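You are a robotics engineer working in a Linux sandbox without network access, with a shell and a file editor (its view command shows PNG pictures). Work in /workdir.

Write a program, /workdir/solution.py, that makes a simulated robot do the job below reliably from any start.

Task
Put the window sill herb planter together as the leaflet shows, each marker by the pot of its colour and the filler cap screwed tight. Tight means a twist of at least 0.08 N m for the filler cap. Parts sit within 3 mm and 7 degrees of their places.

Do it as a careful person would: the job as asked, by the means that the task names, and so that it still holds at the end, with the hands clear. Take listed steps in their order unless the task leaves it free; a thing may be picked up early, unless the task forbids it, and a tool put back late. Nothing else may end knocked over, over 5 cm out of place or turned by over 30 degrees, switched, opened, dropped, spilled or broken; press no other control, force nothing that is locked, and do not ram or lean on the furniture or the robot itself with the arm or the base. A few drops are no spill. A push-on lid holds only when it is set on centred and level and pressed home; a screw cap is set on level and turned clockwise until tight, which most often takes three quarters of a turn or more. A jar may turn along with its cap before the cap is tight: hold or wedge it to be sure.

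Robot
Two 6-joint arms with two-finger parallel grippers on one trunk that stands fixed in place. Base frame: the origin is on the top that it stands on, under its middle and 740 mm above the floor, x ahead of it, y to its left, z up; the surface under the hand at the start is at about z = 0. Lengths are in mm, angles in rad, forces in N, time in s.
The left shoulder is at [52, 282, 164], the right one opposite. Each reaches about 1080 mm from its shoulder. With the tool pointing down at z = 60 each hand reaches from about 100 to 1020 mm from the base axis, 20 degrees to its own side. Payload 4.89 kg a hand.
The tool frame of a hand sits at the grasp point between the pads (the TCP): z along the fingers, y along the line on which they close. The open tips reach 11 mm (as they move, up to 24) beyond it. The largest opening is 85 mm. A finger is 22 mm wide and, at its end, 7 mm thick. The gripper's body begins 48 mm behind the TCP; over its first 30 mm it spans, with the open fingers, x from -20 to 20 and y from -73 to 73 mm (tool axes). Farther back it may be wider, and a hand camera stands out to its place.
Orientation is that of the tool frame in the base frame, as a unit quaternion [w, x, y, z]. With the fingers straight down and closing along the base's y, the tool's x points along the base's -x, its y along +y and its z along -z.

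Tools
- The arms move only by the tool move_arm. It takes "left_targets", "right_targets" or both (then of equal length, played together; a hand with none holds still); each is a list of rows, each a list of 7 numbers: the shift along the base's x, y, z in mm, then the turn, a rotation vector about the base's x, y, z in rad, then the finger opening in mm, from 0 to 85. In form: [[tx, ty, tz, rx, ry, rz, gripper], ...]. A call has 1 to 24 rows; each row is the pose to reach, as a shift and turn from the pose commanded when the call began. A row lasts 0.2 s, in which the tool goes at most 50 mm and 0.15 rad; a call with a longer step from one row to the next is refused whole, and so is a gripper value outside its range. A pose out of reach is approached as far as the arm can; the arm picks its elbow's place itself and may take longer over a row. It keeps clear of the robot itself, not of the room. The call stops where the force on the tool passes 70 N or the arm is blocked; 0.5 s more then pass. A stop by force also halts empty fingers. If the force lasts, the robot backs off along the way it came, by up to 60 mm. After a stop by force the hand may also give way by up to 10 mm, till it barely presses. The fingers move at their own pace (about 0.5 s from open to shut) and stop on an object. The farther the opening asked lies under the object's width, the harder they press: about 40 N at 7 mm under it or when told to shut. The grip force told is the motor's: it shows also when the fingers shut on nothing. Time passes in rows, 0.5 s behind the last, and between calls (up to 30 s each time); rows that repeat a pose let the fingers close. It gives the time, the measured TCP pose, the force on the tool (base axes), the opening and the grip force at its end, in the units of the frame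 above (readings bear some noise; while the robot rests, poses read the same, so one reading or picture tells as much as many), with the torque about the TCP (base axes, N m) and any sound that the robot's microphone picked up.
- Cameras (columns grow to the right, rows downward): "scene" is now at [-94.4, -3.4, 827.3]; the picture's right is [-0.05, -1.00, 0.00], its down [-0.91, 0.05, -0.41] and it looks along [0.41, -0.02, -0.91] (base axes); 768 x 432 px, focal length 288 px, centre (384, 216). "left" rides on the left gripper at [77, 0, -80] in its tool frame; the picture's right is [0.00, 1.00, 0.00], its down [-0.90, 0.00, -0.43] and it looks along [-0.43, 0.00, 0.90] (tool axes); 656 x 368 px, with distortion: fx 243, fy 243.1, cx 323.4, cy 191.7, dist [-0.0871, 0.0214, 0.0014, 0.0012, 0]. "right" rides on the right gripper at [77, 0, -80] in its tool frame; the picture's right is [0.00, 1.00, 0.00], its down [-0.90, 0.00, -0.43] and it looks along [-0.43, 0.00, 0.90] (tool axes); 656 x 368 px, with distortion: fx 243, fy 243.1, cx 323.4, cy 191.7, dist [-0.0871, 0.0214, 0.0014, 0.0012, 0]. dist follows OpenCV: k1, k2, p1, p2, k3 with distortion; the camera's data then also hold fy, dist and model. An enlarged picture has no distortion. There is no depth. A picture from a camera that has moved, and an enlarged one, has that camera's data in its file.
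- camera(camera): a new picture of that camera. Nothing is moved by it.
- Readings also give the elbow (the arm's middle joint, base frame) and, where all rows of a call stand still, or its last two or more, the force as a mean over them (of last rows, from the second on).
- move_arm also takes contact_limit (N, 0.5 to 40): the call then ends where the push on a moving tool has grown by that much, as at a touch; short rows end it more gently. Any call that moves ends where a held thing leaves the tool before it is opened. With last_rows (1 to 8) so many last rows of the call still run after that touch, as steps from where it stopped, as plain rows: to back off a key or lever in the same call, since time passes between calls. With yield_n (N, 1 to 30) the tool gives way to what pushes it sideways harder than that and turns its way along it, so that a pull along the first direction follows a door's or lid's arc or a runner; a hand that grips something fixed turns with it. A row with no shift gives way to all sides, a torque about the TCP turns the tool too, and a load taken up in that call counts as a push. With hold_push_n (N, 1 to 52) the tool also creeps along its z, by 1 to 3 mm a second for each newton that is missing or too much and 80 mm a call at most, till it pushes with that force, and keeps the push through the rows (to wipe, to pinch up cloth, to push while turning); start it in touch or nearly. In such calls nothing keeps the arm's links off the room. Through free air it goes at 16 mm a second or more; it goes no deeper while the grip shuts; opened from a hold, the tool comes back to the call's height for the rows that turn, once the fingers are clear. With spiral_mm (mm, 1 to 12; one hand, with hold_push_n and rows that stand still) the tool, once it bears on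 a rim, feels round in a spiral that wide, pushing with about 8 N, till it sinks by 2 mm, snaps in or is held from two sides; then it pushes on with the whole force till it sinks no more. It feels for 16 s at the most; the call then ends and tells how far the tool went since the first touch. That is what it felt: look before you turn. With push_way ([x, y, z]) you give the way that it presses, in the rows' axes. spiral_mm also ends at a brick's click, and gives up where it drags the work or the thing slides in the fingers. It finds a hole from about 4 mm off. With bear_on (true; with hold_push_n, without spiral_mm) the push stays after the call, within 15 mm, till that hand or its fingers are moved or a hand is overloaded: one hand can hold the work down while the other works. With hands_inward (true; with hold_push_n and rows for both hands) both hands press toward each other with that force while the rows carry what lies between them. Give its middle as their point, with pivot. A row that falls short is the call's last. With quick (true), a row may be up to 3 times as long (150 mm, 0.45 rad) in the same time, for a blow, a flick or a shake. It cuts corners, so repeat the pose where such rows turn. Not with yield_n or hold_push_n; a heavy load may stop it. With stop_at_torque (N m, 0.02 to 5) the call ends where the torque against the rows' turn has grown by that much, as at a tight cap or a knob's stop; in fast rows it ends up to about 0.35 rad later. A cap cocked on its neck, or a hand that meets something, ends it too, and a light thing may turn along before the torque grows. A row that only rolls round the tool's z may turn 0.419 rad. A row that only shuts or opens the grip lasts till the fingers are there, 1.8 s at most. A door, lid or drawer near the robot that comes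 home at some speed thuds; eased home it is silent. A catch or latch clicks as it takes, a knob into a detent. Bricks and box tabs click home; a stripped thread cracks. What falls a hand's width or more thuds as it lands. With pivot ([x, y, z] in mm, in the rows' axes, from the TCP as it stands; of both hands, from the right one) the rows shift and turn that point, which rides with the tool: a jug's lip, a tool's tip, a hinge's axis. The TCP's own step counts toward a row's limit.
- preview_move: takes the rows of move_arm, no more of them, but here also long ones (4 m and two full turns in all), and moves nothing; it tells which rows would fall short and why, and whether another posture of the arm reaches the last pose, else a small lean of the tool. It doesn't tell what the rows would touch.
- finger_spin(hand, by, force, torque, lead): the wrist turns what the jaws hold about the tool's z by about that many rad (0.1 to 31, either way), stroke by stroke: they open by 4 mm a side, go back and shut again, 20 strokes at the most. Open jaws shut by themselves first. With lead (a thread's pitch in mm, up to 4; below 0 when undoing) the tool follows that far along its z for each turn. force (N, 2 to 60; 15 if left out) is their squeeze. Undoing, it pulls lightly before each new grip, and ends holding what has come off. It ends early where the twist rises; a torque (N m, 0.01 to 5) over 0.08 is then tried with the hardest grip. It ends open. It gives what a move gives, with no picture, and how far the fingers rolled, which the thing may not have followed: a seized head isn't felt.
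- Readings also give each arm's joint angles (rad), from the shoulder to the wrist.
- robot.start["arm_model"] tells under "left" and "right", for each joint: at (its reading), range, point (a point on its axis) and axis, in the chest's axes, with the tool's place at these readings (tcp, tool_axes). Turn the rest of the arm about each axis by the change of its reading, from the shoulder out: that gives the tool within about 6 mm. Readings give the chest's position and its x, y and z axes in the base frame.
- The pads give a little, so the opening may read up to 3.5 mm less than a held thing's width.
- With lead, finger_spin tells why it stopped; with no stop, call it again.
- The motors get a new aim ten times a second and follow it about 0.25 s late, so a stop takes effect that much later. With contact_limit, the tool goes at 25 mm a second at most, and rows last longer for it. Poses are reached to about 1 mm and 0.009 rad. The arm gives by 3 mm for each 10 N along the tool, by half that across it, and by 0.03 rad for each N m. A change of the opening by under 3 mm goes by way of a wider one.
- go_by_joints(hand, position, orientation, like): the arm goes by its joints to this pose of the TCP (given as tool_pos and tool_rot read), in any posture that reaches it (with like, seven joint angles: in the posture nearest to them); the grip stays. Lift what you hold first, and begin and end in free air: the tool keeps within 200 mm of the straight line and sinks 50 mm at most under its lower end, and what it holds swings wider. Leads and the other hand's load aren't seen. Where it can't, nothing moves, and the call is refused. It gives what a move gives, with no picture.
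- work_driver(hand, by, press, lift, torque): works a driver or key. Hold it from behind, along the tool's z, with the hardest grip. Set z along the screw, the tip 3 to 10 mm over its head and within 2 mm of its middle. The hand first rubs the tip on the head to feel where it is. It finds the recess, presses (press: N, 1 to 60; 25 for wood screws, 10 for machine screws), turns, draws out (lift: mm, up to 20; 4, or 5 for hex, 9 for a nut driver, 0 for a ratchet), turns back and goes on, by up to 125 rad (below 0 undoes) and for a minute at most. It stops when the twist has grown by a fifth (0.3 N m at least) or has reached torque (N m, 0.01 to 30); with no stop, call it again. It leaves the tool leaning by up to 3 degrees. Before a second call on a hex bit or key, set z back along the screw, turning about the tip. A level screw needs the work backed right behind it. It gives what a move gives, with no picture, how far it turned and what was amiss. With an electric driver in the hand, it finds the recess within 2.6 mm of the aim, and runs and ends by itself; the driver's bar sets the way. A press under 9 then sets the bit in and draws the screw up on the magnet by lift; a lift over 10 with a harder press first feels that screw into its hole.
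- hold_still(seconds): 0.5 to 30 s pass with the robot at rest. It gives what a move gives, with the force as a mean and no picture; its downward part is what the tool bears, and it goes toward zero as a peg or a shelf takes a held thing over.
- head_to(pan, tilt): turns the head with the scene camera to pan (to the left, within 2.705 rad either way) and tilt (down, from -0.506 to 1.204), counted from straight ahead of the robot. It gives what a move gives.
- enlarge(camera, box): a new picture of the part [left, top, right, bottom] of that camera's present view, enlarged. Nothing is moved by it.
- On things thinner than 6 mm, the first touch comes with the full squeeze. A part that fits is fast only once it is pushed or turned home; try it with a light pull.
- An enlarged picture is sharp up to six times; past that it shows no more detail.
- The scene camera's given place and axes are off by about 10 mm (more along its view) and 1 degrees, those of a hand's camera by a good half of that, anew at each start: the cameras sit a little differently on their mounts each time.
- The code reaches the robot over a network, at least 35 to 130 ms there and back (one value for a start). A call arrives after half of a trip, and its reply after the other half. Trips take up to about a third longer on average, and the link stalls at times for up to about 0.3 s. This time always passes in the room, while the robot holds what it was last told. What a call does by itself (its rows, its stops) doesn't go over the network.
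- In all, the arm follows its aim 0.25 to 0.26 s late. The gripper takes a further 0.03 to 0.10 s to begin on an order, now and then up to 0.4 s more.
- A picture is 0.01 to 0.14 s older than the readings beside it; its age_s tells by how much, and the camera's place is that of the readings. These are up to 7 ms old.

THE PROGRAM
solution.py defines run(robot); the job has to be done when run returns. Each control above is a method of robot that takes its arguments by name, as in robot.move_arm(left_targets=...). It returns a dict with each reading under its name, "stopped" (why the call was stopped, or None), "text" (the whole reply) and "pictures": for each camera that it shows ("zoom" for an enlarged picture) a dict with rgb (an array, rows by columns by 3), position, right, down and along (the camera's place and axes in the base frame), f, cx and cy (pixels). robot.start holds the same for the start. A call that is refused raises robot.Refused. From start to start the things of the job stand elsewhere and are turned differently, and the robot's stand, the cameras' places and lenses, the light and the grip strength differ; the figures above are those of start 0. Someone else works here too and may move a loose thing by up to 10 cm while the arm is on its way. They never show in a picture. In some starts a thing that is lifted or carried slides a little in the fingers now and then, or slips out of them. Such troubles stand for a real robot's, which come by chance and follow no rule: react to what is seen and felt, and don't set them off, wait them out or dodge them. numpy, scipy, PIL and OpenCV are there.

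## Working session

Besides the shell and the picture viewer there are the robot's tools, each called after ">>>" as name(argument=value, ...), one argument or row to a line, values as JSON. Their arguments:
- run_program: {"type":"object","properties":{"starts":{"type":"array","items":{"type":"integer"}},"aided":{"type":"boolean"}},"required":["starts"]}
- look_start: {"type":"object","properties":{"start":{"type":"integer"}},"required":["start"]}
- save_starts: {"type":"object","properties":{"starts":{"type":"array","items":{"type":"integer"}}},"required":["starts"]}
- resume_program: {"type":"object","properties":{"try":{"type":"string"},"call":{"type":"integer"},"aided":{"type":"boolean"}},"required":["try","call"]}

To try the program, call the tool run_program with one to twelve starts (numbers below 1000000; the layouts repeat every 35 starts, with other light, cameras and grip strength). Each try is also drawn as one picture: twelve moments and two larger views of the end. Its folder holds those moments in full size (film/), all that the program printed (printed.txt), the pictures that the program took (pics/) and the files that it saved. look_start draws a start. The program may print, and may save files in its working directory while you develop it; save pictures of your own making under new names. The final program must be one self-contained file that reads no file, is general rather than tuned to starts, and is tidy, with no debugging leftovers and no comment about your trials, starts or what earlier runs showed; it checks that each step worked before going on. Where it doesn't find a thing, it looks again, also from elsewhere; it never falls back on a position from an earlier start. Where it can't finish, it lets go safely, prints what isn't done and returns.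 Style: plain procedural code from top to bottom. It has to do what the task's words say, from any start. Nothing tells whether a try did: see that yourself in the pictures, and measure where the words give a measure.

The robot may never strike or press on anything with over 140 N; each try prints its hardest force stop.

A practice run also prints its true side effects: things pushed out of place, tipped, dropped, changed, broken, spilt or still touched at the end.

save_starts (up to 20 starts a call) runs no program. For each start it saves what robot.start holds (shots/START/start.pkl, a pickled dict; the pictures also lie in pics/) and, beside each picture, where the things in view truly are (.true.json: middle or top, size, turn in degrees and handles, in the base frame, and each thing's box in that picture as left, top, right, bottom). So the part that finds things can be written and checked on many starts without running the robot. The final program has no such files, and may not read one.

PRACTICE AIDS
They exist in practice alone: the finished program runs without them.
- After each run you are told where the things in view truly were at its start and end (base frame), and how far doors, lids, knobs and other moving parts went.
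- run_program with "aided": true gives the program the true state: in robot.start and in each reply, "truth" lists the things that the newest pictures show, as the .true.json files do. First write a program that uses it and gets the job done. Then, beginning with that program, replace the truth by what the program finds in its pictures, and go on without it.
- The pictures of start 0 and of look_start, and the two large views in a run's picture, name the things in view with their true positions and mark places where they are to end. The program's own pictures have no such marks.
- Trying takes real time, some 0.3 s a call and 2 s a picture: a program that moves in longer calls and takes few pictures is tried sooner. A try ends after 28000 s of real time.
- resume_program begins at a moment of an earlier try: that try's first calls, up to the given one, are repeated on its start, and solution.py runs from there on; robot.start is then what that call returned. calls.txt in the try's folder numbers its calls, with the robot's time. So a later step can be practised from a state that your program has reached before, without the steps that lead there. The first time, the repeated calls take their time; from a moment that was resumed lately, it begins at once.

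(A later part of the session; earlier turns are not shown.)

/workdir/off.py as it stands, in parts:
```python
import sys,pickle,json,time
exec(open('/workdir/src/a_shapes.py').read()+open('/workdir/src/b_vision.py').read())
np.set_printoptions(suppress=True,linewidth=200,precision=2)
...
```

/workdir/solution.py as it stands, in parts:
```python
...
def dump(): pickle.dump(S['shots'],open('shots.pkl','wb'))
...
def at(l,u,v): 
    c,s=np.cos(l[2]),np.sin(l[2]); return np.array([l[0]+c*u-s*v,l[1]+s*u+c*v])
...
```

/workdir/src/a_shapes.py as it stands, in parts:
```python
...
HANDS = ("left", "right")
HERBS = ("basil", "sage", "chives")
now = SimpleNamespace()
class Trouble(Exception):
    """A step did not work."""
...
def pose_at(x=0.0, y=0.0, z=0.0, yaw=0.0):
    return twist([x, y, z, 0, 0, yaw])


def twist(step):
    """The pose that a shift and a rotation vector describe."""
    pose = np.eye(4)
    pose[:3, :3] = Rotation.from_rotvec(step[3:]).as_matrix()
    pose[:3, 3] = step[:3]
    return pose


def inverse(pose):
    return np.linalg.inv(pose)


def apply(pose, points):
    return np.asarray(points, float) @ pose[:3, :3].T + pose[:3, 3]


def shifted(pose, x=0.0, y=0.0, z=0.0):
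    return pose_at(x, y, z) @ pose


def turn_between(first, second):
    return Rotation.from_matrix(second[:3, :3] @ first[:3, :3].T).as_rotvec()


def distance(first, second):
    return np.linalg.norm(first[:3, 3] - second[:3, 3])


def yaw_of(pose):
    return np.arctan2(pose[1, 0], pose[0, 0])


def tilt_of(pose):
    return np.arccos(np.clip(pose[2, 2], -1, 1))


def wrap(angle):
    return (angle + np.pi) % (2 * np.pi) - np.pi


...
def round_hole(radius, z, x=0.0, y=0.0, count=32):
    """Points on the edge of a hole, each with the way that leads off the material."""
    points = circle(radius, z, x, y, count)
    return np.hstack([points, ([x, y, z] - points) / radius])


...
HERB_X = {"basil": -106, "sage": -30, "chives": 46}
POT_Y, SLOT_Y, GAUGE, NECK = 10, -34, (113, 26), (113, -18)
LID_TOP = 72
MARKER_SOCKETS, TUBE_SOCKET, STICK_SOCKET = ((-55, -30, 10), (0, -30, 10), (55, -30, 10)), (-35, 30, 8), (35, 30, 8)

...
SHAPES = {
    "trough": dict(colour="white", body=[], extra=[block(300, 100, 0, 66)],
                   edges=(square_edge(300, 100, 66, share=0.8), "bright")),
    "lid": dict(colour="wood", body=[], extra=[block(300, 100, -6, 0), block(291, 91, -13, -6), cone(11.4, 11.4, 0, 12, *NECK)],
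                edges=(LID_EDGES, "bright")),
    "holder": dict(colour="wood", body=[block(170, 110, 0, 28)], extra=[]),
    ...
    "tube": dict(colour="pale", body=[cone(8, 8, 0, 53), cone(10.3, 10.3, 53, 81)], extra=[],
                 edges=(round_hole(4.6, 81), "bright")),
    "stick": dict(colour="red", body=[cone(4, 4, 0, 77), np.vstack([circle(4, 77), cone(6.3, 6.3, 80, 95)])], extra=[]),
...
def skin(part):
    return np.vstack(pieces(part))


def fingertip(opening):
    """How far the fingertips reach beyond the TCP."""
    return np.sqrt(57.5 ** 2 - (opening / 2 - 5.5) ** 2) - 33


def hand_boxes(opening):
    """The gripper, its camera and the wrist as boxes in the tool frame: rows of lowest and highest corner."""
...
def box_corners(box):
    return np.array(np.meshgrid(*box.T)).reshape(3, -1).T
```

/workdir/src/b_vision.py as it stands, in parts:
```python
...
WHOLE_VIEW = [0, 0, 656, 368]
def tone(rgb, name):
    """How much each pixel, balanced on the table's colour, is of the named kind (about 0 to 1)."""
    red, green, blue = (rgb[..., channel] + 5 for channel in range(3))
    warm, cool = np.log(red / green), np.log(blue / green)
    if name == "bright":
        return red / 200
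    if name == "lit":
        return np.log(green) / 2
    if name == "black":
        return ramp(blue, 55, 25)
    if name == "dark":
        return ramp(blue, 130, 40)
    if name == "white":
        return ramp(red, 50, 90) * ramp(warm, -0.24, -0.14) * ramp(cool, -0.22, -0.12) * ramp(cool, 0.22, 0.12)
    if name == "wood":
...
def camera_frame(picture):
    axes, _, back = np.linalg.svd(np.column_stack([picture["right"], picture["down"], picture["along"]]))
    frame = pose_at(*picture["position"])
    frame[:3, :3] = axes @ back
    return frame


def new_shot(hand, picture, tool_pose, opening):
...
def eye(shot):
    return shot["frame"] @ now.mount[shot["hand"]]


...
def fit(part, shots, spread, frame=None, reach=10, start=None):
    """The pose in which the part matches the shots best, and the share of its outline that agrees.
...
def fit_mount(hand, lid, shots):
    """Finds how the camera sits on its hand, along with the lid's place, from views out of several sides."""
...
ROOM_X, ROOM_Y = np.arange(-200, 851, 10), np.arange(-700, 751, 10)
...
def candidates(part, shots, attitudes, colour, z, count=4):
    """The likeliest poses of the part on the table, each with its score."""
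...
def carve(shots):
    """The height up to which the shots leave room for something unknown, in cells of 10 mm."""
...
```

View /workdir/v/m.png

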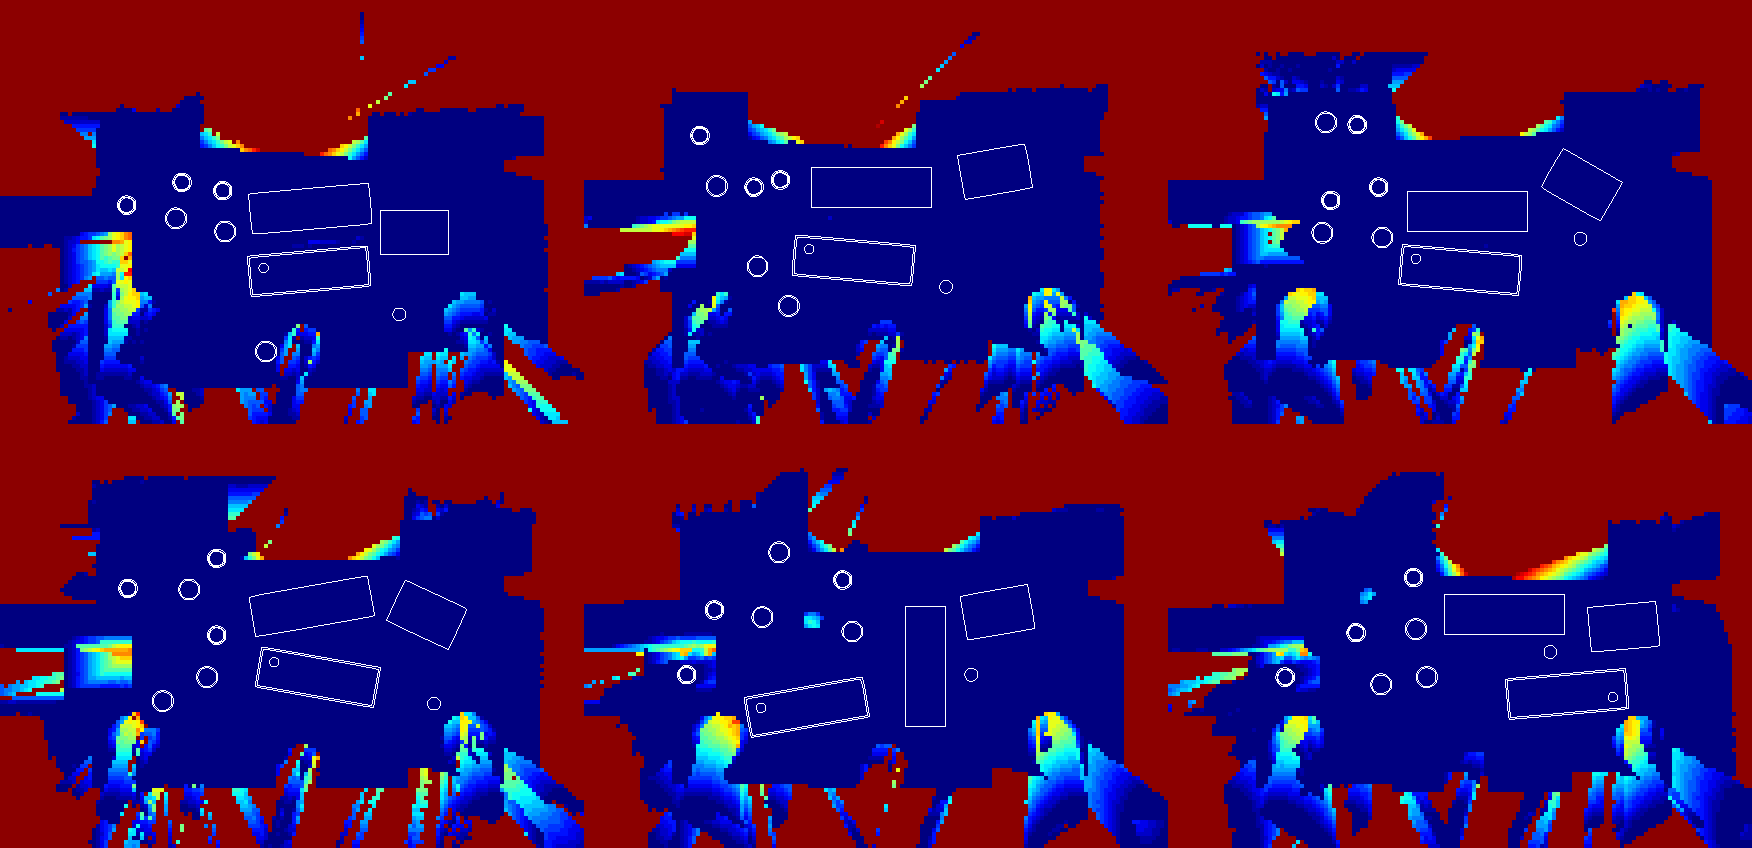

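```bash
cd /workdir/src && python3 - <<'E'
s=open('a_shapes.py').read()
s=s.replace('''edges=(round_hole(4.6, 81), "bright")),''','''edges=(np.vstack([round_hole(4.6, 81), round_hole(10, 81) * [1, 1, 1, -1, -1, 1]]), "glossy")),''')
open('a_shapes.py','w').write(s)
s=open('b_vision.py').read()
s=s.replace('''    if name == "lit":''','''    if name == "glossy":
        return blue / 200
    if name == "lit":''')
open('b_vision.py','w').write(s)
E
cat > c_motion.py <<'E'


# ---------------------------------------------------------------- moving

POINTING_DOWN = np.diag([-1.0, 1.0, -1.0, 1.0])
SIDE = {"left": 1, "right": -1}
ARM_BASE = {hand: np.array([60.0, 420.0 * side]) for hand, side in SIDE.items()}


def note(reply):
    """Keeps a reply's readings and lets carried parts follow their carriers."""
    now.readings.update(reply)
    follow_carriers()
    return reply


def follow_carriers():
    for part in now.parts:
        carrier = part["carrier"]
        if carrier is not None:
            base = tool(carrier) if isinstance(carrier, str) else carrier["pose"]
            part["pose"] = None if base is None else base @ part["offset"]


def attach(part, carrier, offset=None):
    part.update(carrier=carrier, offset=offset)
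    follow_carriers()


def held_by(hand):
    return next((part for part in now.parts if part["carrier"] == hand), None)


def tool(hand):
    pose = pose_at(*now.readings[hand + "_tool_pos"])
    pose[:3, :3] = Rotation.from_quat(np.roll(now.readings[hand + "_tool_rot"], -1)).as_matrix()
    return pose


def opening_of(hand):
    return now.readings[hand + "_width"]


def hand_pose(point, yaw, lean=0.0):
    """The tool pointing down; at yaw 0 its camera is on the robot's side, and a lean moves the wrist away from it."""
    return pose_at(*point, yaw) @ twist([0, 0, 0, 0, lean, 0]) @ POINTING_DOWN


def heading(pose):
    return np.arctan2(-pose[0, 1], pose[1, 1])


def wrist_spot(hand, pose):
    return apply(pose, [0, 0, -242])[:2] - ARM_BASE[hand]


def middle_yaw(hand, pose):
    """The yaw at which the last joint stands in the middle of its range."""
    x, y = wrist_spot(hand, pose)
    return np.arctan2(y, x) + SIDE[hand] * np.arcsin(134 / max(np.hypot(x, y), 200))


def wrist_turn(hand, pose):
    return wrap(heading(pose) - middle_yaw(hand, pose))


def between(hand, first, last, stride=45.0):
    """Poses from the first to the last, turning the way that the wrist has room for."""
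    yaws = [middle_yaw(hand, pose) + wrist_turn(hand, pose) for pose in (first, last)]
    leans = [turn_between(POINTING_DOWN, pose_at(yaw=-yaw) @ pose) for yaw, pose in zip(yaws, (first, last))]
    ends = np.array([[*pose[:3, 3], yaw, *lean] for pose, yaw, lean in zip((first, last), yaws, leans)])
    turn = abs(yaws[1] - yaws[0]) + np.linalg.norm(leans[1] - leans[0])
    count = max(1, int(np.ceil(max(distance(first, last) / stride, turn / 0.14))))
    return [pose_at(*row[:4]) @ twist([0, 0, 0, *row[4:]]) @ POINTING_DOWN for row in np.linspace(*ends, count + 1)[1:]]


def rows_for(hand, poses):
    rows, turn = [], np.zeros(3)
    for pose in poses:
        short = turn_between(now.aim[hand], pose)
        long = short * (1 - 2 * np.pi / max(np.linalg.norm(short), 1e-9))
        turn = short if np.linalg.norm(short - turn) < np.linalg.norm(long - turn) + 1e-6 or not short.any() else long
        rows.append([float(value) for value in (*(pose[:3, 3] - now.aim[hand][:3, 3]), *turn, now.grip[hand])])
    return rows


def in_reach(hand, poses):
    keys = [poses[int(round(index))] for index in np.linspace(0, len(poses) - 1, min(len(poses), 24))]
    return "every row is in reach" in now.robot.preview_move(**{hand + "_targets": rows_for(hand, keys)})["text"]


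def follow(hand, poses, **options):
    """Moves through the poses; tells whether it was stopped on the way."""
    for first in range(0, len(poses), 21):
        stretch = poses[first:first + 21]
        reply = note(now.robot.move_arm(**{hand + "_targets": rows_for(hand, stretch)}, **options))
        off = distance(tool(hand), stretch[-1]) + 150 * np.linalg.norm(turn_between(tool(hand), stretch[-1]))
        now.aim[hand] = tool(hand) if reply["stopped"] or off > 7 or "hold_push_n" in options else stretch[-1]
        check_hold(hand)
        if reply["stopped"]:
            return True
        if off > 15 and "hold_push_n" not in options:
            raise Trouble(f"the {hand} hand fell short of its way")
    return False


def check_hold(hand):
    part = held_by(hand)
    if part is not None and opening_of(hand) < 2.5:
        attach(part, None)
        part["pose"] = None
        raise Trouble(f"the {part['kind']} left the fingers")


def move(hand, poses):
    if follow(hand, poses):
        raise Trouble(f"the {hand} hand was stopped: {now.readings['stopped']}")


def set_grip(hand, opening):
    now.grip[hand] = opening
    follow(hand, [now.aim[hand]] * 2)


def rise(hand, height):
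    move(hand, between(hand, now.aim[hand], shifted(now.aim[hand], z=height)))


def feel_down(hand, depth, force, stride=4.0):
    """Lowers the hand by the depth or until it touches; tells whether it touched."""
    poses = between(hand, now.aim[hand], shifted(now.aim[hand], z=-depth), stride)
    return follow(hand, poses, contact_limit=force)


def settle(hand, goal, point=(0, 0, 0), within=0.35):
    """Moves to the goal, then corrects until a point of the tool frame is where the goal puts it."""
    move(hand, between(hand, now.aim[hand], goal, stride=25))
    correct(hand, goal, point, within)


def correct(hand, goal, point=(0, 0, 0), within=0.35):
    for _ in range(5):
        miss = apply(goal, point) - apply(tool(hand), point)
        if abs(miss[:2]).max() < within and abs(miss[2]) < 2 * within:
            return
        move(hand, [shifted(now.aim[hand], *miss)])


def skyline(skipped):
    """The height of everything on the table, widened by a safety margin."""
    height = now.unknown.copy()
    for part in now.parts:
        if part["pose"] is not None and part is not skipped and not isinstance(part["carrier"], str):
            points = skin(part)
            np.maximum.at(height, room_cells(points), points[:, 2])
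    return cv2.dilate(height, cv2.getStructuringElement(cv2.MORPH_ELLIPSE, (7, 7)))


def room_cells(points):
    return tuple(np.clip(np.rint((points[..., k] - axis[0]) / 10).astype(int), 0, len(axis) - 1)
                 for k, axis in enumerate((ROOM_X, ROOM_Y)))


def route(hand, start, goal, detour=False):
    """Poses up from the start, over everything on the way and down to the goal."""
    load = held_by(hand)
    bulk = [box_corners(box) for box in hand_boxes(opening_of(hand) if load else now.grip[hand])]
    bulk = np.vstack(bulk + ([apply(inverse(tool(hand)), skin(load)[::3])] if load else []))
    stops = [start, goal]
    if detour:
        stops.insert(1, hand_pose([350, 130 * SIDE[hand], 0], heading(goal)))
    stops = [shifted(stop, z=-stop[2, 3]) for stop in stops]
    across = [pose for first, last in zip(stops, stops[1:]) for pose in between(hand, first, last)]
    swept = np.array([apply(pose, bulk) for pose in stops[:1] + across])
    level = max((np.maximum(skyline(load)[room_cells(swept)], 115) + 20 - swept[..., 2]).max(), goal[2, 3])
    up = between(hand, start, shifted(stops[0], z=level)) if start[2, 3] < level - 1 else []
    heights = np.linspace(max(start[2, 3], level), level, len(across) + 1)[1:]
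    corners = [start] + up + [shifted(pose, z=z) for pose, z in zip(across, heights)] + [goal]
    return [pose for first, last in zip(corners, corners[1:]) for pose in between(hand, first, last, stride=48)]


def open_route(hand, goal):
    """A route to the goal that the arm can follow, or None."""
    for detour in (False, True):
        poses = route(hand, now.aim[hand], goal, detour)
        if in_reach(hand, poses):
            return poses
    return None


def travel(hand, goal):
    make_room_for(hand)
    poses = open_route(hand, goal)
    if poses is None:
        raise Trouble(f"the {hand} arm finds no way")
    now.busy.add(hand)
    move(hand, poses)


def make_room_for(hand):
    for other in now.busy - {hand}:
        park(other)


def park(hand):
    rest = hand_pose([350, 470 * SIDE[hand], 340], 0)
    move(hand, open_route(hand, rest) or route(hand, now.aim[hand], rest, detour=True))
    now.busy.discard(hand)


def obstacles_near(point, skipped):
    """Clouds of points on the things round a point, each with how much a touch would matter."""
    solid = now.unknown[..., None] >= np.arange(10, 281, 10)
    inner = cv2.erode(solid.astype(np.uint8), np.ones((3, 3), np.uint8)) & np.roll(solid, -1, axis=2)
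    unknown = np.argwhere(solid & (inner == 0)) * 10.0 + [ROOM_X[0], ROOM_Y[0], 10]
    clouds = [(unknown, 0.3)] + [(skin(part), 1.0) for part in now.parts if part["pose"] is not None and part is not skipped]
    clouds = [(cloud[np.linalg.norm(cloud[:, :2] - point[:2], axis=1) < 230], weight) for cloud, weight in clouds]
    return [(cloud.astype(np.float32), weight) for cloud, weight in clouds if len(cloud)]


def crowding(pose, opening, obstacles):
    """A cost that grows as the hand in this pose comes close to things."""
    boxes = hand_boxes(opening)
    middles, halves = boxes.mean(axis=1), (boxes[:, 1] - boxes[:, 0]) / 2
    cost = 0.0
    for cloud, weight in obstacles:
        points = apply(inverse(pose), cloud)
        points = points[(abs(points[:, 0]) < 115) & (abs(points[:, 1]) < 95) & (points[:, 2] < 45)]
        if len(points):
            gaps = abs(points[:, None] - middles) - halves
            gap = (np.linalg.norm(np.maximum(gaps, 0), axis=2) + np.minimum(gaps.max(axis=2), 0)).min()
            cost += weight * (max(16 - gap, 0) ** 2 / 25 + 6 * max(3 - gap, 0))
    return cost


def strain(hand, pose):
    """A cost that grows as the pose comes close to the limits of the arm."""
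    reach = np.linalg.norm(wrist_spot(hand, pose))
    turn = abs(wrist_turn(hand, pose))
    return turn ** 2 / 3 + 300 * max(turn - 2.7, 0) + max(275 - reach, 0) ** 2 / 100 + max(reach - 500, 0) / 20


def shoot(hand, points=None):
    """A picture from the hand's camera, enlarged on the points if there are any."""
    box = WHOLE_VIEW
    if points is not None:
        lens = now.lens[hand]
        seen = apply(inverse(tool(hand) @ lens["place"] @ now.mount[hand]), points)
        flat = (seen[:, :2] / np.maximum(seen[:, 2:], 20)).clip(-1.5, 1.5)
        spread = (flat ** 2).sum(axis=1, keepdims=True)
        pixels = flat * (1 + lens["dist"][0] * spread + lens["dist"][1] * spread ** 2) * lens["f"] + [lens["cx"], lens["cy"]]
        low = (pixels.min(axis=0) - 10).clip(0, [546, 298])
        box = [int(value) for value in (*low, *np.maximum(pixels.max(axis=0) + 10, low + [110, 70]).clip(0, [656, 368]))]
    reply = note(now.robot.enlarge(camera=hand, box=box))
    return new_shot(hand, reply["pictures"]["zoom"], tool(hand), opening_of(hand))


def surroundings(part, margin):
    """The corners of a box round the part."""
    points = skin(part)
    return box_corners(np.array([points.min(axis=0) - [margin, margin, 0], points.max(axis=0) + [margin, margin, 0]]))
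E
cat > d_job.py <<'E'


# ---------------------------------------------------------------- finding the parts

LOOKOUTS = {"right": ((400, -300, 1.57), (330, -60, 1.57), (330, -60, 2.9)),
            "left": ((400, 330, -1.57), (330, 250, 0.0), (330, 130, -2.4))}

# The colour to look for from above, the height at which it shows, the height of the
# part's own origin, and in how many steps of 5 degrees the part's looks repeat.
SIGNS = {"lid": ("wood", 13, 13, 72), "trough": ("white", 60, 0, 36), "holder": ("wood", 26, 0, 36),
         "cap": ("blue", 12, 0, 1), "chives pot": ("yellow", 52, 0, 1), "sage pot": ("purple", 56, 0, 1),
         "basil pot": ("green", 56, 0, 1), "cup": ("black", 57, 0, 1)}


def part_of(kind):
    return next(part for part in now.parts if part["kind"] == kind)


def on_table(part):
    """How freely a part may shift and turn on a level surface."""
    return [8, 8, 0, 0, 0, 0.1 if has_sides(part) else 0]


def has_sides(part):
    return part["kind"] in ("lid", "trough", "holder") or "marker" in part["kind"]


def survey():
    """Pictures of the whole table from above, taken by the hands that are empty."""
    shots = []
    for hand, lookouts in LOOKOUTS.items():
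        if held_by(hand) is None:
            now.grip[hand] = 0
            for x, y, yaw in lookouts:
                travel(hand, hand_pose([x, y, 380], yaw))
                shots.append(shoot(hand))
    return shots


def best_views(part, shots, start, spread, reach=14):
    """The part's pose in the shot that agrees best, and how well the two best shots agree."""
    views = sorted((fit(part, [shot], spread, reach=reach, start=start) for shot in shots), key=lambda view: -view[1])
    return views[0][0], (views[0][1] + views[1][1]) / 2


def pick_out(part, shots):
    """Sets the part's pose to its likeliest place in the shots, or to None."""
    colour, z, origin, turns = SIGNS[part["kind"]]
    if part["seated"]:
        z = origin = LID_TOP
    part["pose"] = None
    follow_carriers()
    attitudes = [pose_at(z=origin, yaw=step * np.pi / 36) for step in range(turns)]
    ranked = []
    for score, start in candidates(part, shots, attitudes, colour, z, count=5):
        pose, quality = best_views(part, shots, start, on_table(part))
        if part["kind"] == "holder":
            pose, quality = max((stocked(part, pose @ pose_at(yaw=yaw), shots) for yaw in (0, np.pi)), key=lambda way: way[1])
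        if score > 0.03 and quality > 0.35:
            ranked.append((score ** (0.5 if SHAPES[part["kind"]]["body"] else 3) * quality, pose))
    part["pose"] = max(ranked, key=lambda entry: entry[0])[1] if ranked else None
    follow_carriers()


def stocked(holder, pose, shots):
    """The holder's pose, and how well the coloured parts that should stand in it show there."""
    holder["pose"] = pose
    follow_carriers()
    stock = [part for part in now.parts if part["carrier"] is holder and part["kind"] != "tube"]
    quality = np.mean([best_views(part, shots, part["pose"], [2, 2, 0, 0, 0, 0], reach=3.5)[1] for part in stock])
    holder["pose"] = None
    follow_carriers()
    return pose, quality


def calibrate(hand):
    """Looks at the lid from three places to learn how the camera sits on the hand."""
    lid, side = part_of("lid"), SIDE[hand]
    x, y = np.clip(lid["pose"][:2, 3] + [40, 0], [260, -140], [330, 140])
    shots = []
    for point, yaw in (([x, y - 75 * side, 160], 0), ([x, y + 75 * side, 220], 0), ([x - 20, y, 190], -1.9 * side)):
        move(hand, between(hand, now.aim[hand], hand_pose(point, yaw))) if shots else travel(hand, hand_pose(point, yaw))
        shots.append(shoot(hand))
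    if fit_mount(hand, lid, shots) > 0.75:
        now.calibrated.add(hand)
    else:
        now.mount[hand] = np.eye(4)


def find_parts():
    """Surveys the table and finds every part that stands on it; the first time, also sets up the cameras."""
    shots = survey()
    if len(now.calibrated) < 2:
        pick_out(part_of("lid"), shots)
        for hand in HANDS:
            if hand not in now.calibrated and part_of("lid")["pose"] is not None:
                calibrate(hand)
        if len(now.calibrated) < 2:
            raise Trouble("the lid was not seen well enough")
    loose = [part for part in now.parts if part["carrier"] is None and part["kind"] in SIGNS]
    for part in loose:
        part["pose"] = None
    for part in loose:
        if part["kind"] != "holder" or any(other["carrier"] is part for other in now.parts):
            pick_out(part, shots)
    if len(shots) == 6:
        now.unknown = carve(shots)


def look_at(hand, part, spread, reach=10, margin=14):
    """Measures the part closely; tells whether it was there."""
    shot = shoot(hand, surroundings(part, margin))
    pose, quality = fit(part, [shot], spread, reach=reach)
    pose, quality = fit(part, [shot], spread, reach=2.5, start=pose)
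    if quality < 0.45:
        return False
    part["pose"] = pose
    if part["carrier"] is not None:
        part["offset"] = inverse(part["carrier"]["pose"]) @ pose
    follow_carriers()
    return True


# ---------------------------------------------------------------- picking up

# spots: where the pads meet the part; width: its width there; opening: that of the fingers on their way down;
# bite: how far the fingertips reach past the spot; depth: how far the part sinks into its place.
HOLDS = {"lid": dict(spots=[(8, POT_Y, -3), (-68, POT_Y, -3)], width=30.3, opening=62, bite=8, depth=7),
         "cap": dict(spots=[(0, 0, 10)], width=31, opening=48, bite=7, depth=6),
         "tube": dict(spots=[(0, 0, 68)], width=20.4, opening=38, bite=12, depth=53),
         "stick": dict(spots=[(0, 0, 87)], width=12.6, opening=30, bite=9, depth=76),
         "cup": dict(spots=[(0, 0, 52)], width=51.2, opening=68, bite=13, depth=44)}
for herb in HERBS:
    HOLDS[herb + " pot"] = dict(spots=[(0, 0, 57)], width=45.5, opening=62, bite=10 if herb == "chives" else 13, depth=50)
    HOLDS[herb + " marker"] = dict(spots=[(0, 0, 31)], width=34.2, opening=46, bite=10, depth=18)
YAWS = np.arange(24) * np.pi / 12
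LEANS = (0, 0.26, -0.26, 0.44, -0.44, 0.6)


def grasp_pose(part, spot, yaw, lean):
    hold = HOLDS[part["kind"]]
    if has_sides(part):
        yaw = yaw + yaw_of(part["pose"]) + np.pi / 2
    pose = hand_pose(apply(part["pose"], spot), yaw, lean) @ pose_at(z=hold["bite"] - fingertip(hold["width"]))
    lowest = apply(pose, [[x, 0, fingertip(hold["width"])] for x in (-11, 11)])[:, 2].min()
    return shifted(pose, z=max(2 - lowest, 0))


def seat_pose(part):
    """Where the part belongs, in the base frame."""
    if part["kind"] != "lid":
        return part_of("lid")["pose"] @ part["seat"]
    trough = part_of("trough")["pose"]
    return trough @ pose_at(z=LID_TOP, yaw=0 if np.cos(yaw_of(trough) + 1.05) > 0 else np.pi)


def best_setting(hand, part, offset):
    """The cheapest turn in which the hand can set the part into its place, and its cost."""
    seat = seat_pose(part)
    obstacles = [(cloud[cloud[:, 2] > seat[2, 3] + HOLDS[part["kind"]]["depth"] + 3], weight)
                 for cloud, weight in obstacles_near(seat[:3, 3], part)]
    facing = yaw_of(seat) + np.pi / 2
    settings = []
    for turn in [0] if has_sides(part) else YAWS + facing - heading(seat @ inverse(offset)):
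        pose = seat @ pose_at(yaw=turn) @ inverse(offset)
        settings.append((crowding(pose, HOLDS[part["kind"]]["width"] + 9, obstacles) + strain(hand, pose)
                         + 3 * (1 - np.cos(heading(pose) - facing)), turn))
    return min(settings)


def plan_grasp(part):
    """The hand, spot, yaw and lean that leave the most room at both ends of the part's way."""
    hold = HOLDS[part["kind"]]
    obstacles = obstacles_near(part["pose"][:3, 3], part)
    plans, setting_costs = [], {}
    for spot in hold["spots"]:
        for yaw in (0, np.pi) if has_sides(part) else YAWS:
            for lean in LEANS:
                pose = grasp_pose(part, spot, yaw, lean)
                cost = crowding(pose, hold["opening"], obstacles) + 25 * abs(lean) + 4 * hold["spots"].index(spot)
                for hand in HANDS:
                    key = (hand, spot, yaw * has_sides(part), lean)
                    if key not in setting_costs:
                        setting_costs[key] = best_setting(hand, part, inverse(pose) @ part["pose"])[0]
                    plans.append((cost + strain(hand, pose) + setting_costs[key], hand, spot, yaw, lean))
    for _, hand, *grasp in sorted(plans)[:60]:
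        make_room_for(hand)
        if open_route(hand, grasp_pose(part, *grasp)):
            return hand, grasp
    raise Trouble(f"no hand reaches the {part['kind']}")


def pick_up(part):
    """Looks at the part once more from just above, grips it and lifts it; gives the hand."""
    hold = HOLDS[part["kind"]]
    hand, grasp = plan_grasp(part)
    now.grip[hand] = hold["opening"]
    clear = skin(part)[:, 2].max() - apply(part["pose"], grasp[0])[2] + hold["bite"] + 12
    travel(hand, shifted(grasp_pose(part, *grasp), z=max(clear + 20, 75)))
    if not look_at(hand, part, on_table(part)):
        part["pose"] = None
        raise Trouble(f"the {part['kind']} is no longer where it was seen")
    goal = grasp_pose(part, *grasp)
    settle(hand, shifted(goal, z=clear), within=0.8)
    if feel_down(hand, tool(hand)[2, 3] - goal[2, 3], force=5, stride=5) and tool(hand)[2, 3] > goal[2, 3] + 2.5:
        raise Trouble(f"the fingers met something on their way to the {part['kind']}")
    correct(hand, goal, within=0.5)
    set_grip(hand, 0)
    if abs(opening_of(hand) - hold["width"]) > 3.5:
        set_grip(hand, hold["opening"])
        raise Trouble(f"the fingers missed the {part['kind']}")
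    offset = inverse(tool(hand)) @ part["pose"]
    part["home"] = tool(hand)
    part["spot"] = grasp[0]
    attach(part, hand, shifted(offset, y=-apply(offset, grasp[0])[1]))
    move(hand, between(hand, now.aim[hand], shifted(now.aim[hand], z=30), stride=8))
    return hand


# ---------------------------------------------------------------- putting in

def measure_hold(hand, part):
    """Measures how the part sits in the fingers, where it may have slid or tipped."""
    slid = np.vstack([skin(part), skin(part) - [0, 0, 15]])
    shot = shoot(hand, slid)
    pivot = pose_at(*apply(part["pose"], part["spot"]), heading(tool(hand)))
    spread = [0.4, 0.3, 5, 0.01, 0.08, 0.01 * has_sides(part)]
    if part["kind"] == "lid":
        spread = [3, 1, 5, 0.03, 0.08, 0.05]
    pose, quality = fit(part, [shot], spread, pivot, reach=3.5)
    for drop in (6, 12, 18, 24) if quality < 0.6 else ():
        other, agreement = fit(part, [shot], spread, shifted(pivot, z=-drop), 5, shifted(part["pose"], z=-drop))
        if agreement > quality + 0.05:
            pose, quality = other, agreement
    if quality > 0.35:
        attach(part, hand, inverse(tool(hand)) @ pose)


def aim_at_seat(hand, part):
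    """Brings the held part over its place and measures both; gives the tool's pose with the part seated."""
    turn = best_setting(hand, part, part["offset"])[1]
    depth = HOLDS[part["kind"]]["depth"]
    goal = seat_pose(part) @ pose_at(yaw=turn) @ inverse(part["offset"])
    if part["kind"] == "lid":
        base = part_of("trough")
        travel(hand, shifted(goal, *(-25 * goal[:2, 0]), 125))
    else:
        base = part_of("lid")
        travel(hand, shifted(goal, z=depth + 32))
    measure_hold(hand, part)
    if not look_at(hand, base, on_table(base), margin=8):
        base["pose"] = None
        raise Trouble(f"the {base['kind']} is no longer where it was seen")
    goal = seat_pose(part) @ pose_at(yaw=turn) @ inverse(part["offset"])
    settle(hand, shifted(goal, z=depth + 9), part["offset"][:3, 3], within=1)
    measure_hold(hand, part)
    if part["kind"] != "lid":
        look_at(hand, base, on_table(base), reach=2.5, margin=8)
    return seat_pose(part) @ pose_at(yaw=turn) @ inverse(part["offset"])


def put_in(hand, part):
    """Lowers the held part into its place, feeling for the opening if it meets the rim, and lets go."""
    depth = HOLDS[part["kind"]]["depth"]
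    entered = depth - min(depth / 2, 6)
    for _ in range(3):
        goal = aim_at_seat(hand, part)
        settle(hand, shifted(goal, z=depth + 4), part["offset"][:3, 3], within=0.3 if depth < 40 or depth > 52 else 0.7)
        feel_down(hand, depth + 8, force=4, stride=3)
        if tool(hand)[2, 3] - goal[2, 3] > entered:
            follow(hand, [now.aim[hand]] * 3, hold_push_n=8, spiral_mm=4, push_way=[0, 0, -1])
        gap = tool(hand)[2, 3] - goal[2, 3]
        if gap <= entered:
            if gap > 2:
                feel_down(hand, gap + 3, force=7, stride=3)
            return let_go(hand, part)
        rise(hand, 25)
    raise Trouble(f"the {part['kind']} does not go in")


def let_go(hand, part):
    width = opening_of(hand)
    attach(part, None)
    set_grip(hand, min(width + (22 if part["kind"] == "lid" else 9), 85))
    move(hand, between(hand, now.aim[hand], shifted(now.aim[hand], z=24), stride=8)
         + between(hand, shifted(now.aim[hand], z=24), shifted(now.aim[hand], z=90)))


def check_seated(hand, part):
    """Looks whether the part that was just let go sits level and fully down in its place."""
    if part["kind"] != "lid":
        look_at(hand, part_of("lid"), on_table(part_of("lid")), reach=5, margin=8)
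    seat = part["pose"] = seat_pose(part)
    play = 2 if part["kind"] == "lid" else 0.5
    if not look_at(hand, part, [play, play, 5, 0.05, 0.05, 0.02 * has_sides(part)], reach=5, margin=6):
        part["pose"] = None
        raise Trouble(f"the {part['kind']} is not in its place")
    off = inverse(seat) @ part["pose"]
    if off[2, 3] > 2.7 or tilt_of(off) > (0.012 if part["kind"] == "lid" else 0.1):
        raise Trouble(f"the {part['kind']} stands proud of its place")
    part["seated"] = True
    if part["kind"] == "lid":
        part["pose"] = pose_at(*part["pose"][:2, 3], LID_TOP, yaw_of(part["pose"]))
        attach(part_of("trough"), part, pose_at(z=-LID_TOP))
    else:
        attach(part, part_of("lid"), part["seat"])


def install(part):
    base = part_of("trough" if part["kind"] == "lid" else "lid")
    if part["pose"] is None or base["pose"] is None:
        find_parts()
    for wanted in (part, base):
        if wanted["pose"] is None:
            raise Trouble(f"the {wanted['kind']} was not found")
    hand = part["carrier"] if isinstance(part["carrier"], str) else pick_up(part)
    put_in(hand, part)
    check_seated(hand, part)


def screw_cap(cap):
    """One hand holds the lid down while the other turns the cap tight."""
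    lid, hand, helper = part_of("lid"), "right", "left"
    facing = yaw_of(lid["pose"]) + np.pi / 2
    now.grip[helper] = 0
    travel(helper, hand_pose(apply(lid["pose"], [-136, -22, 60]), facing - 0.8))
    if not look_at(helper, lid, on_table(lid), margin=8):
        lid["pose"] = None
        raise Trouble("the lid is no longer where it was seen")
    settle(helper, hand_pose(apply(lid["pose"], [-136, -22, fingertip(0) + 5]), facing - 0.8), within=1.5)
    if not feel_down(helper, 10, force=3, stride=2):
        raise Trouble("the lid was not felt")
    follow(helper, [now.aim[helper]] * 4, hold_push_n=12, bear_on=True)
    now.busy.discard(helper)
    try:
        now.grip[hand] = 46
        travel(hand, shifted(grasp_pose(cap, (0, 0, 9), facing, 0), z=70))
        look_at(hand, lid, on_table(lid), reach=5, margin=8)
        goal = grasp_pose(cap, (0, 0, 9), facing, 0)
        settle(hand, shifted(goal, z=22), within=0.8)
        feel_down(hand, tool(hand)[2, 3] - goal[2, 3], force=5)
        correct(hand, goal, within=0.3)
        rolled = 0
        for _ in range(4):
            reply = note(now.robot.finger_spin(hand=hand, by=9, force=20, torque=0.15, lead=3))
            now.aim[hand] = tool(hand)
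            if reply["stopped"]:
                break
        set_grip(hand, 48)
        rise(hand, 80)
    finally:
        now.busy.add(helper)
        rise(helper, 60)
    cap["seat"] = pose_at(*NECK, 0)
    check_seated(hand, cap)
    if "torque" not in (reply["stopped"] or ""):
        raise Trouble("the cap did not come tight")


# ---------------------------------------------------------------- the job

def new_part(kind, seat=None, carrier=None, socket=None):
    part = dict(kind=kind, pose=None, seat=seat and pose_at(*seat), seated=False, carrier=carrier,
                offset=socket and pose_at(*socket))
    now.parts.append(part)
    return part


def leaflet_steps():
    """Makes the list of parts and gives the steps in the leaflet's order."""
    lid = new_part("lid")
    new_part("trough")
    holder = new_part("holder")
    cap = new_part("cap", (*NECK, 6))
    gauge = [new_part("tube", (*GAUGE, -53), holder, TUBE_SOCKET), new_part("stick", (*GAUGE, -48), holder, STICK_SOCKET)]
    markers = [new_part(herb + " marker", (HERB_X[herb], SLOT_Y, -18), holder, MARKER_SOCKETS[herb]) for herb in HERBS]
    pots = [new_part(herb + " pot", (HERB_X[herb], POT_Y, -35)) for herb in HERBS]
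    cups = [new_part("cup", (x, POT_Y, -44)) for x in reversed(HERB_X.values())]
    return [(install, lid), (install, cap), (screw_cap, cap)] + [(install, part) for part in gauge + cups + pots + markers]


def attempt(step, part):
    """Tries a step several times; tells whether it worked."""
    for _ in range(5):
        try:
            step(part)
            return True
        except (Trouble, now.robot.Refused) as trouble:
            print(f"{part['kind']}: {trouble}")
    return False


def run(robot):
    now.robot, now.readings, now.parts = robot, dict(robot.start), []
    now.gain, now.calibrated, now.busy = {}, set(), set(HANDS)
    now.mount = {hand: np.eye(4) for hand in HANDS}
    now.aim = {hand: tool(hand) for hand in HANDS}
    now.grip = {hand: 85 for hand in HANDS}
    now.lens = {hand: dict(robot.start["pictures"][hand]) for hand in HANDS}
    for hand, lens in now.lens.items():
        lens["place"] = inverse(tool(hand)) @ camera_frame(lens)
    now.unknown = np.full((len(ROOM_X), len(ROOM_Y)), 280, np.float32)

    steps = leaflet_steps()
    while steps and attempt(*steps[0]):
        steps.pop(0)
    for hand in list(now.busy):
        park(hand)
    print("Not done: " + ", ".join(part["kind"] for _, part in steps) if steps else "The planter is put together.")
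E
python3 - <<'E'
s=open('a_shapes.py').read()
s=s.replace('''MARKER_SOCKETS, TUBE_SOCKET, STICK_SOCKET = ((-55, -30, 10), (0, -30, 10), (55, -30, 10)), (-35, 30, 8), (35, 30, 8)''','''MARKER_SOCKETS = {"chives": (-55, -30, 10), "basil": (0, -30, 10), "sage": (55, -30, 10)}
TUBE_SOCKET, STICK_SOCKET = (-35, 30, 8), (35, 30, 8)''')
open('a_shapes.py','w').write(s)
E
cat > dev.py <<'E'


# ================= development wrapper (not part of the final program)
import pickle, time, traceback, copy
np.set_printoptions(suppress=True, linewidth=200, precision=1)
DEV = dict(log=open("dev.txt", "w"), fits=[], truth=[], n=0, shots=0)
NAME = {'trough':'planter trough','lid':'planter lid','holder':'parts holder','cap':'filler cap','tube':'gauge tube','stick':'float stick','cup':'wick cup'}
def L(*a):
    print(f"[{DEV['n']} {now.readings.get('clock',0):.0f}s]", *a, file=DEV['log'], flush=True)
def true_of(part, pose):
    ts=[t for t in DEV['truth'] if t['name']==NAME.get(part['kind'],part['kind'])]
    if not ts or pose is None: return ''
    pts=skin(dict(kind=part['kind'],pose=pose)); c=(pts.min(0)+pts.max(0))/2
    t=min(ts,key=lambda t:np.linalg.norm(np.array(t['centre'])-c))
    y=f" dyaw {np.degrees(wrap(yaw_of(pose)-np.radians(t['yaw']))):.1f}" if has_sides(part) else ''
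    return f"err {c[:2]-t['centre'][:2]} dfoot {pts[:,2].min()-t['foot_top_z'][0]:.1f}{y} tilt {np.degrees(tilt_of(pose)):.1f}/{t['tilt']} true {t['centre']}"
class Spy:
    def __init__(s, r): s.r=r; s.start=r.start; s.Refused=r.Refused
    def __getattr__(s, name):
        def call(**kw):
            try: rep=getattr(s.r,name)(**kw)
            except s.r.Refused as e:
                L('REFUSED',name,e); raise
            if name!='preview_move': DEV['n']+=1
            if rep.get('truth') and name in('enlarge','camera'): DEV['truth']=rep['truth']
            extra=[l[:230] for l in rep['text'].split('\n') if l and not l.startswith(('clock','left_','right_','chest','head','left joints','right joints','truth','zoom','picture'))]
            opts={k:v for k,v in kw.items() if not k.endswith('targets')}
            if name=='preview_move':
                if 'every row' not in rep['text']: L('   preview',list(kw)[0][0],np.array(list(kw.values())[0][-1]),rep['text'][:200].replace('\n',' '))
            elif name!='enlarge':
                h='left' if 'left_targets' in kw or kw.get('hand')=='left' else 'right'
                if opts or extra or rep['stopped']:
                    L('   ',name,h[0],opts,np.array(rep[h+'_tool_pos']),'w',rep[h+'_width'],'F',rep[h+'_force'],[e for e in extra if 'changed by as much' not in e],'TOUCH' if 'changed by as much' in str(rep['stopped']) else '')
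            return rep
        return call
def wrap_fn(name, before=None, after=None):
    f=globals()[name]
    def g(*a,**k):
        if before: before(*a,**k)
        r=f(*a,**k)
        if after: after(r,*a,**k)
        return r
    globals()[name]=g
def lite(parts): return [dict(kind=p['kind'],pose=p['pose']) for p in parts]
def after_fit(r, part, shots, spread, frame=None, reach=10, start=None):
    DEV['q']=r[1]; DEV['pose']=r[0]; DEV.setdefault('qs',[]).append(round(float(r[1]),2))
def keep(tag, part, init):
    s=DEV['shot']; DEV['fits'].append(dict(tag=tag,kind=part['kind'],index=[p is part for p in now.parts].index(True),init=init,pose=part['pose'],shot=s['id'],parts=lite(now.parts),truth=DEV['truth'],qs=DEV['qs'],n=DEV['n'],spot=part.get('spot')))
def after_shot(r, hand, picture, *a):
    r['id']=len(DEV.setdefault('pics',[])); DEV['shot']=r
    DEV['pics'].append(dict({k:v for k,v in r.items() if k!='rgb'},png=cv2.imencode('.png',picture['rgb'])[1],truth=DEV['truth'],n=DEV['n']))
def pre(hand, part, *a, **k): DEV['init']=part['pose']; DEV['qs']=[]; DEV['off']=part['offset']
def after_look(r, hand, part, *a, **k):
    L('  look',hand[0],part['kind'],'OK' if r else 'FAIL',DEV['qs'],'moved',DEV['pose'][:3,3]-DEV['init'][:3,3],true_of(part,DEV['pose']),'#',DEV['shot']['id']); keep('look',part,DEV['init'])
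def after_hold(r, hand, part):
    L('  hold',part['kind'],DEV['qs'],'w',opening_of(hand),'moved',part['pose'][:3,3]-DEV['init'][:3,3],true_of(part,part['pose']),'#',DEV['shot']['id']); keep('hold',part,DEV['init'])
wrap_fn('fit',after=after_fit); wrap_fn('new_shot',after=after_shot); wrap_fn('look_at',pre,after_look); wrap_fn('measure_hold',pre,after_hold)
wrap_fn('pick_out',after=lambda r,p,s:L(' found',p['kind'],None if p['pose'] is None else true_of_all(p,s)))
def true_of_all(p,shots):
    t=DEV['truth']; DEV['truth']=[x for s in shots for x in DEV['pics'][s['id']]['truth']]; o=true_of(p,p['pose']) or p['pose'][:3,3]; DEV['truth']=t; return o
wrap_fn('fit_mount',after=lambda r,h,l,s:L(' mount',h,round(r,2),now.mount[h][:3,3],turn_between(np.eye(4),now.mount[h])*1000,'lid',l['pose'][:2,3],np.degrees(yaw_of(l['pose'])).round(2)))
wrap_fn('plan_grasp',after=lambda r,p:L(' plan',p['kind'],p['pose'][:3,3],r[0],r[1][0],'yaw',round(np.degrees(r[1][1])),'lean',r[1][2]))
wrap_fn('install',before=lambda p:L('INSTALL',p['kind'])); wrap_fn('screw_cap',before=lambda p:L('SCREW'))
wrap_fn('aim_at_seat',after=lambda r,h,p:L('  goal',r[:3,3],'yaw',round(np.degrees(heading(r)))))
wrap_fn('pick_up',after=lambda r,p:L('  gripped',opening_of(r),now.readings[r+'_gripper_force']))
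_print=print
def print(*a,**k):
    if 'file' not in k: L('SAY',*a)
    _print(*a,**k)
core_run=run
def run(robot):
    t0=time.time(); now.readings={}
    try: core_run(Spy(robot))
    except Exception:
        L(traceback.format_exc()); _print(traceback.format_exc()[-600:])
    L('real',round(time.time()-t0))
    pickle.dump(dict(fits=DEV['fits'],pics=DEV.get('pics'),gain=now.gain,mount=now.mount,unknown=now.unknown),open('dev.pkl','wb'))
E
cat > ../build.py <<'E'
import sys
s=''.join(open(f'/workdir/src/{n}.py').read() for n in('a_shapes','b_vision','c_motion','d_job'))
if 'final' not in sys.argv: s+=open('/workdir/src/dev.py').read()
for a in sys.argv[1:]:
    if a.endswith('.py'): s+=open(a).read()
compile(s,'solution.py','exec'); open('/workdir/solution.py','w').write(s); print(len(s.split('\n')),'lines')
E
cd .. && python3 build.py; python3 -m pyflakes solution.py 2>&1 | head
```

```text
1247 lines
python3.13: No module named pyflakes
```

>>> run_program(
  starts=[0],
  aided=true,
)

```text
start 0: the program ran to its end; ended at 186 s after 133 calls; force stops 0; side effects: hp cap is still touched; picture: runs/013_start0/film.png
truly, at the start (base frame, mm): planter trough middle [387.0, -38.0, 33.0], turned -89.0 degrees; planter lid middle [219.0, 8.0, 13.0], turned 86.0 degrees; wick cup middle [161.0, 225.0, 30.0], turned -105.0 degrees; basil pot middle [525.0, 325.0, 51.0], turned 157.0 degrees; basil marker middle [412.0, -309.0, 30.0], turned -92.0 degrees; wick cup middle [339.0, 291.0, 30.0], turned -142.0 degrees; sage pot middle [414.0, 193.0, 51.0], turned -56.0 degrees; sage marker middle [411.0, -364.0, 30.0], turned -92.0 degrees; wick cup middle [62.0, 230.0, 30.0], turned 79.0 degrees; chives pot middle [335.0, 189.0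, 54.0], turned -5.0 degrees; chives marker middle [414.0, -254.0, 30.0], turned -92.0 degrees; gauge tube middle [473.0, -276.0, 49.0], turned -92.0 degrees; float stick middle [471.0, -346.0, 56.0], turned -92.0 degrees; filler cap middle [202.0, -221.0, 8.0], turned -102.0 degrees; leaflet middle [585.0, 21.0, 133.0], turned -88.0 degrees; parts holder middle [442.0, -310.0, 14.0], turned -92.0 degrees
truly, at the end (base frame, mm): planter trough middle [387.0, -39.0, 33.0], turned -89.0 degrees; planter lid middle [399.0, -370.0, 302.0], turned -107.0 degrees; wick cup middle [161.0, 225.0, 30.0], turned -105.0 degrees; basil pot middle [525.0, 325.0, 51.0], turned 157.0 degrees; basil marker middle [412.0, -309.0, 30.0], turned -92.0 degrees; wick cup middle [339.0, 291.0, 30.0], turned -142.0 degrees; sage pot middle [414.0, 193.0, 51.0], turned -56.0 degrees; sage marker middle [411.0, -364.0, 30.0], turned -92.0 degrees; wick cup middle [62.0, 230.0, 30.0], turned 79.0 degrees; chives pot middle [335.0, 189.0, 54.0], turned -5.0 degrees; chives marker middle [414.0, -254.0, 30.0], turned -92.0 degrees; gauge tube middle [473.0, -276.0, 49.0], turned -92.0 degrees; float stick middle [471.0, -346.0, 56.0], turned -92.0 degrees; filler cap middle [350.0, -473.0, 318.0], turned -129.0 degrees; door panel middle [296.0, 497.0, 74.0], turned -90.0 degrees; name plate middle [221.0, 497.0, 33.0], turned -90.0 degrees
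cap: the cap stands proud of its place
cap: the lid is no longer where it was seen
cap: the lid was not found
cap: the lid was not found
cap: the lid was not found
Not done: cap, cap, tube, stick, cup, cup, cup, basil pot, sage pot, chives pot, basil marker, sage marker, chives marker
```

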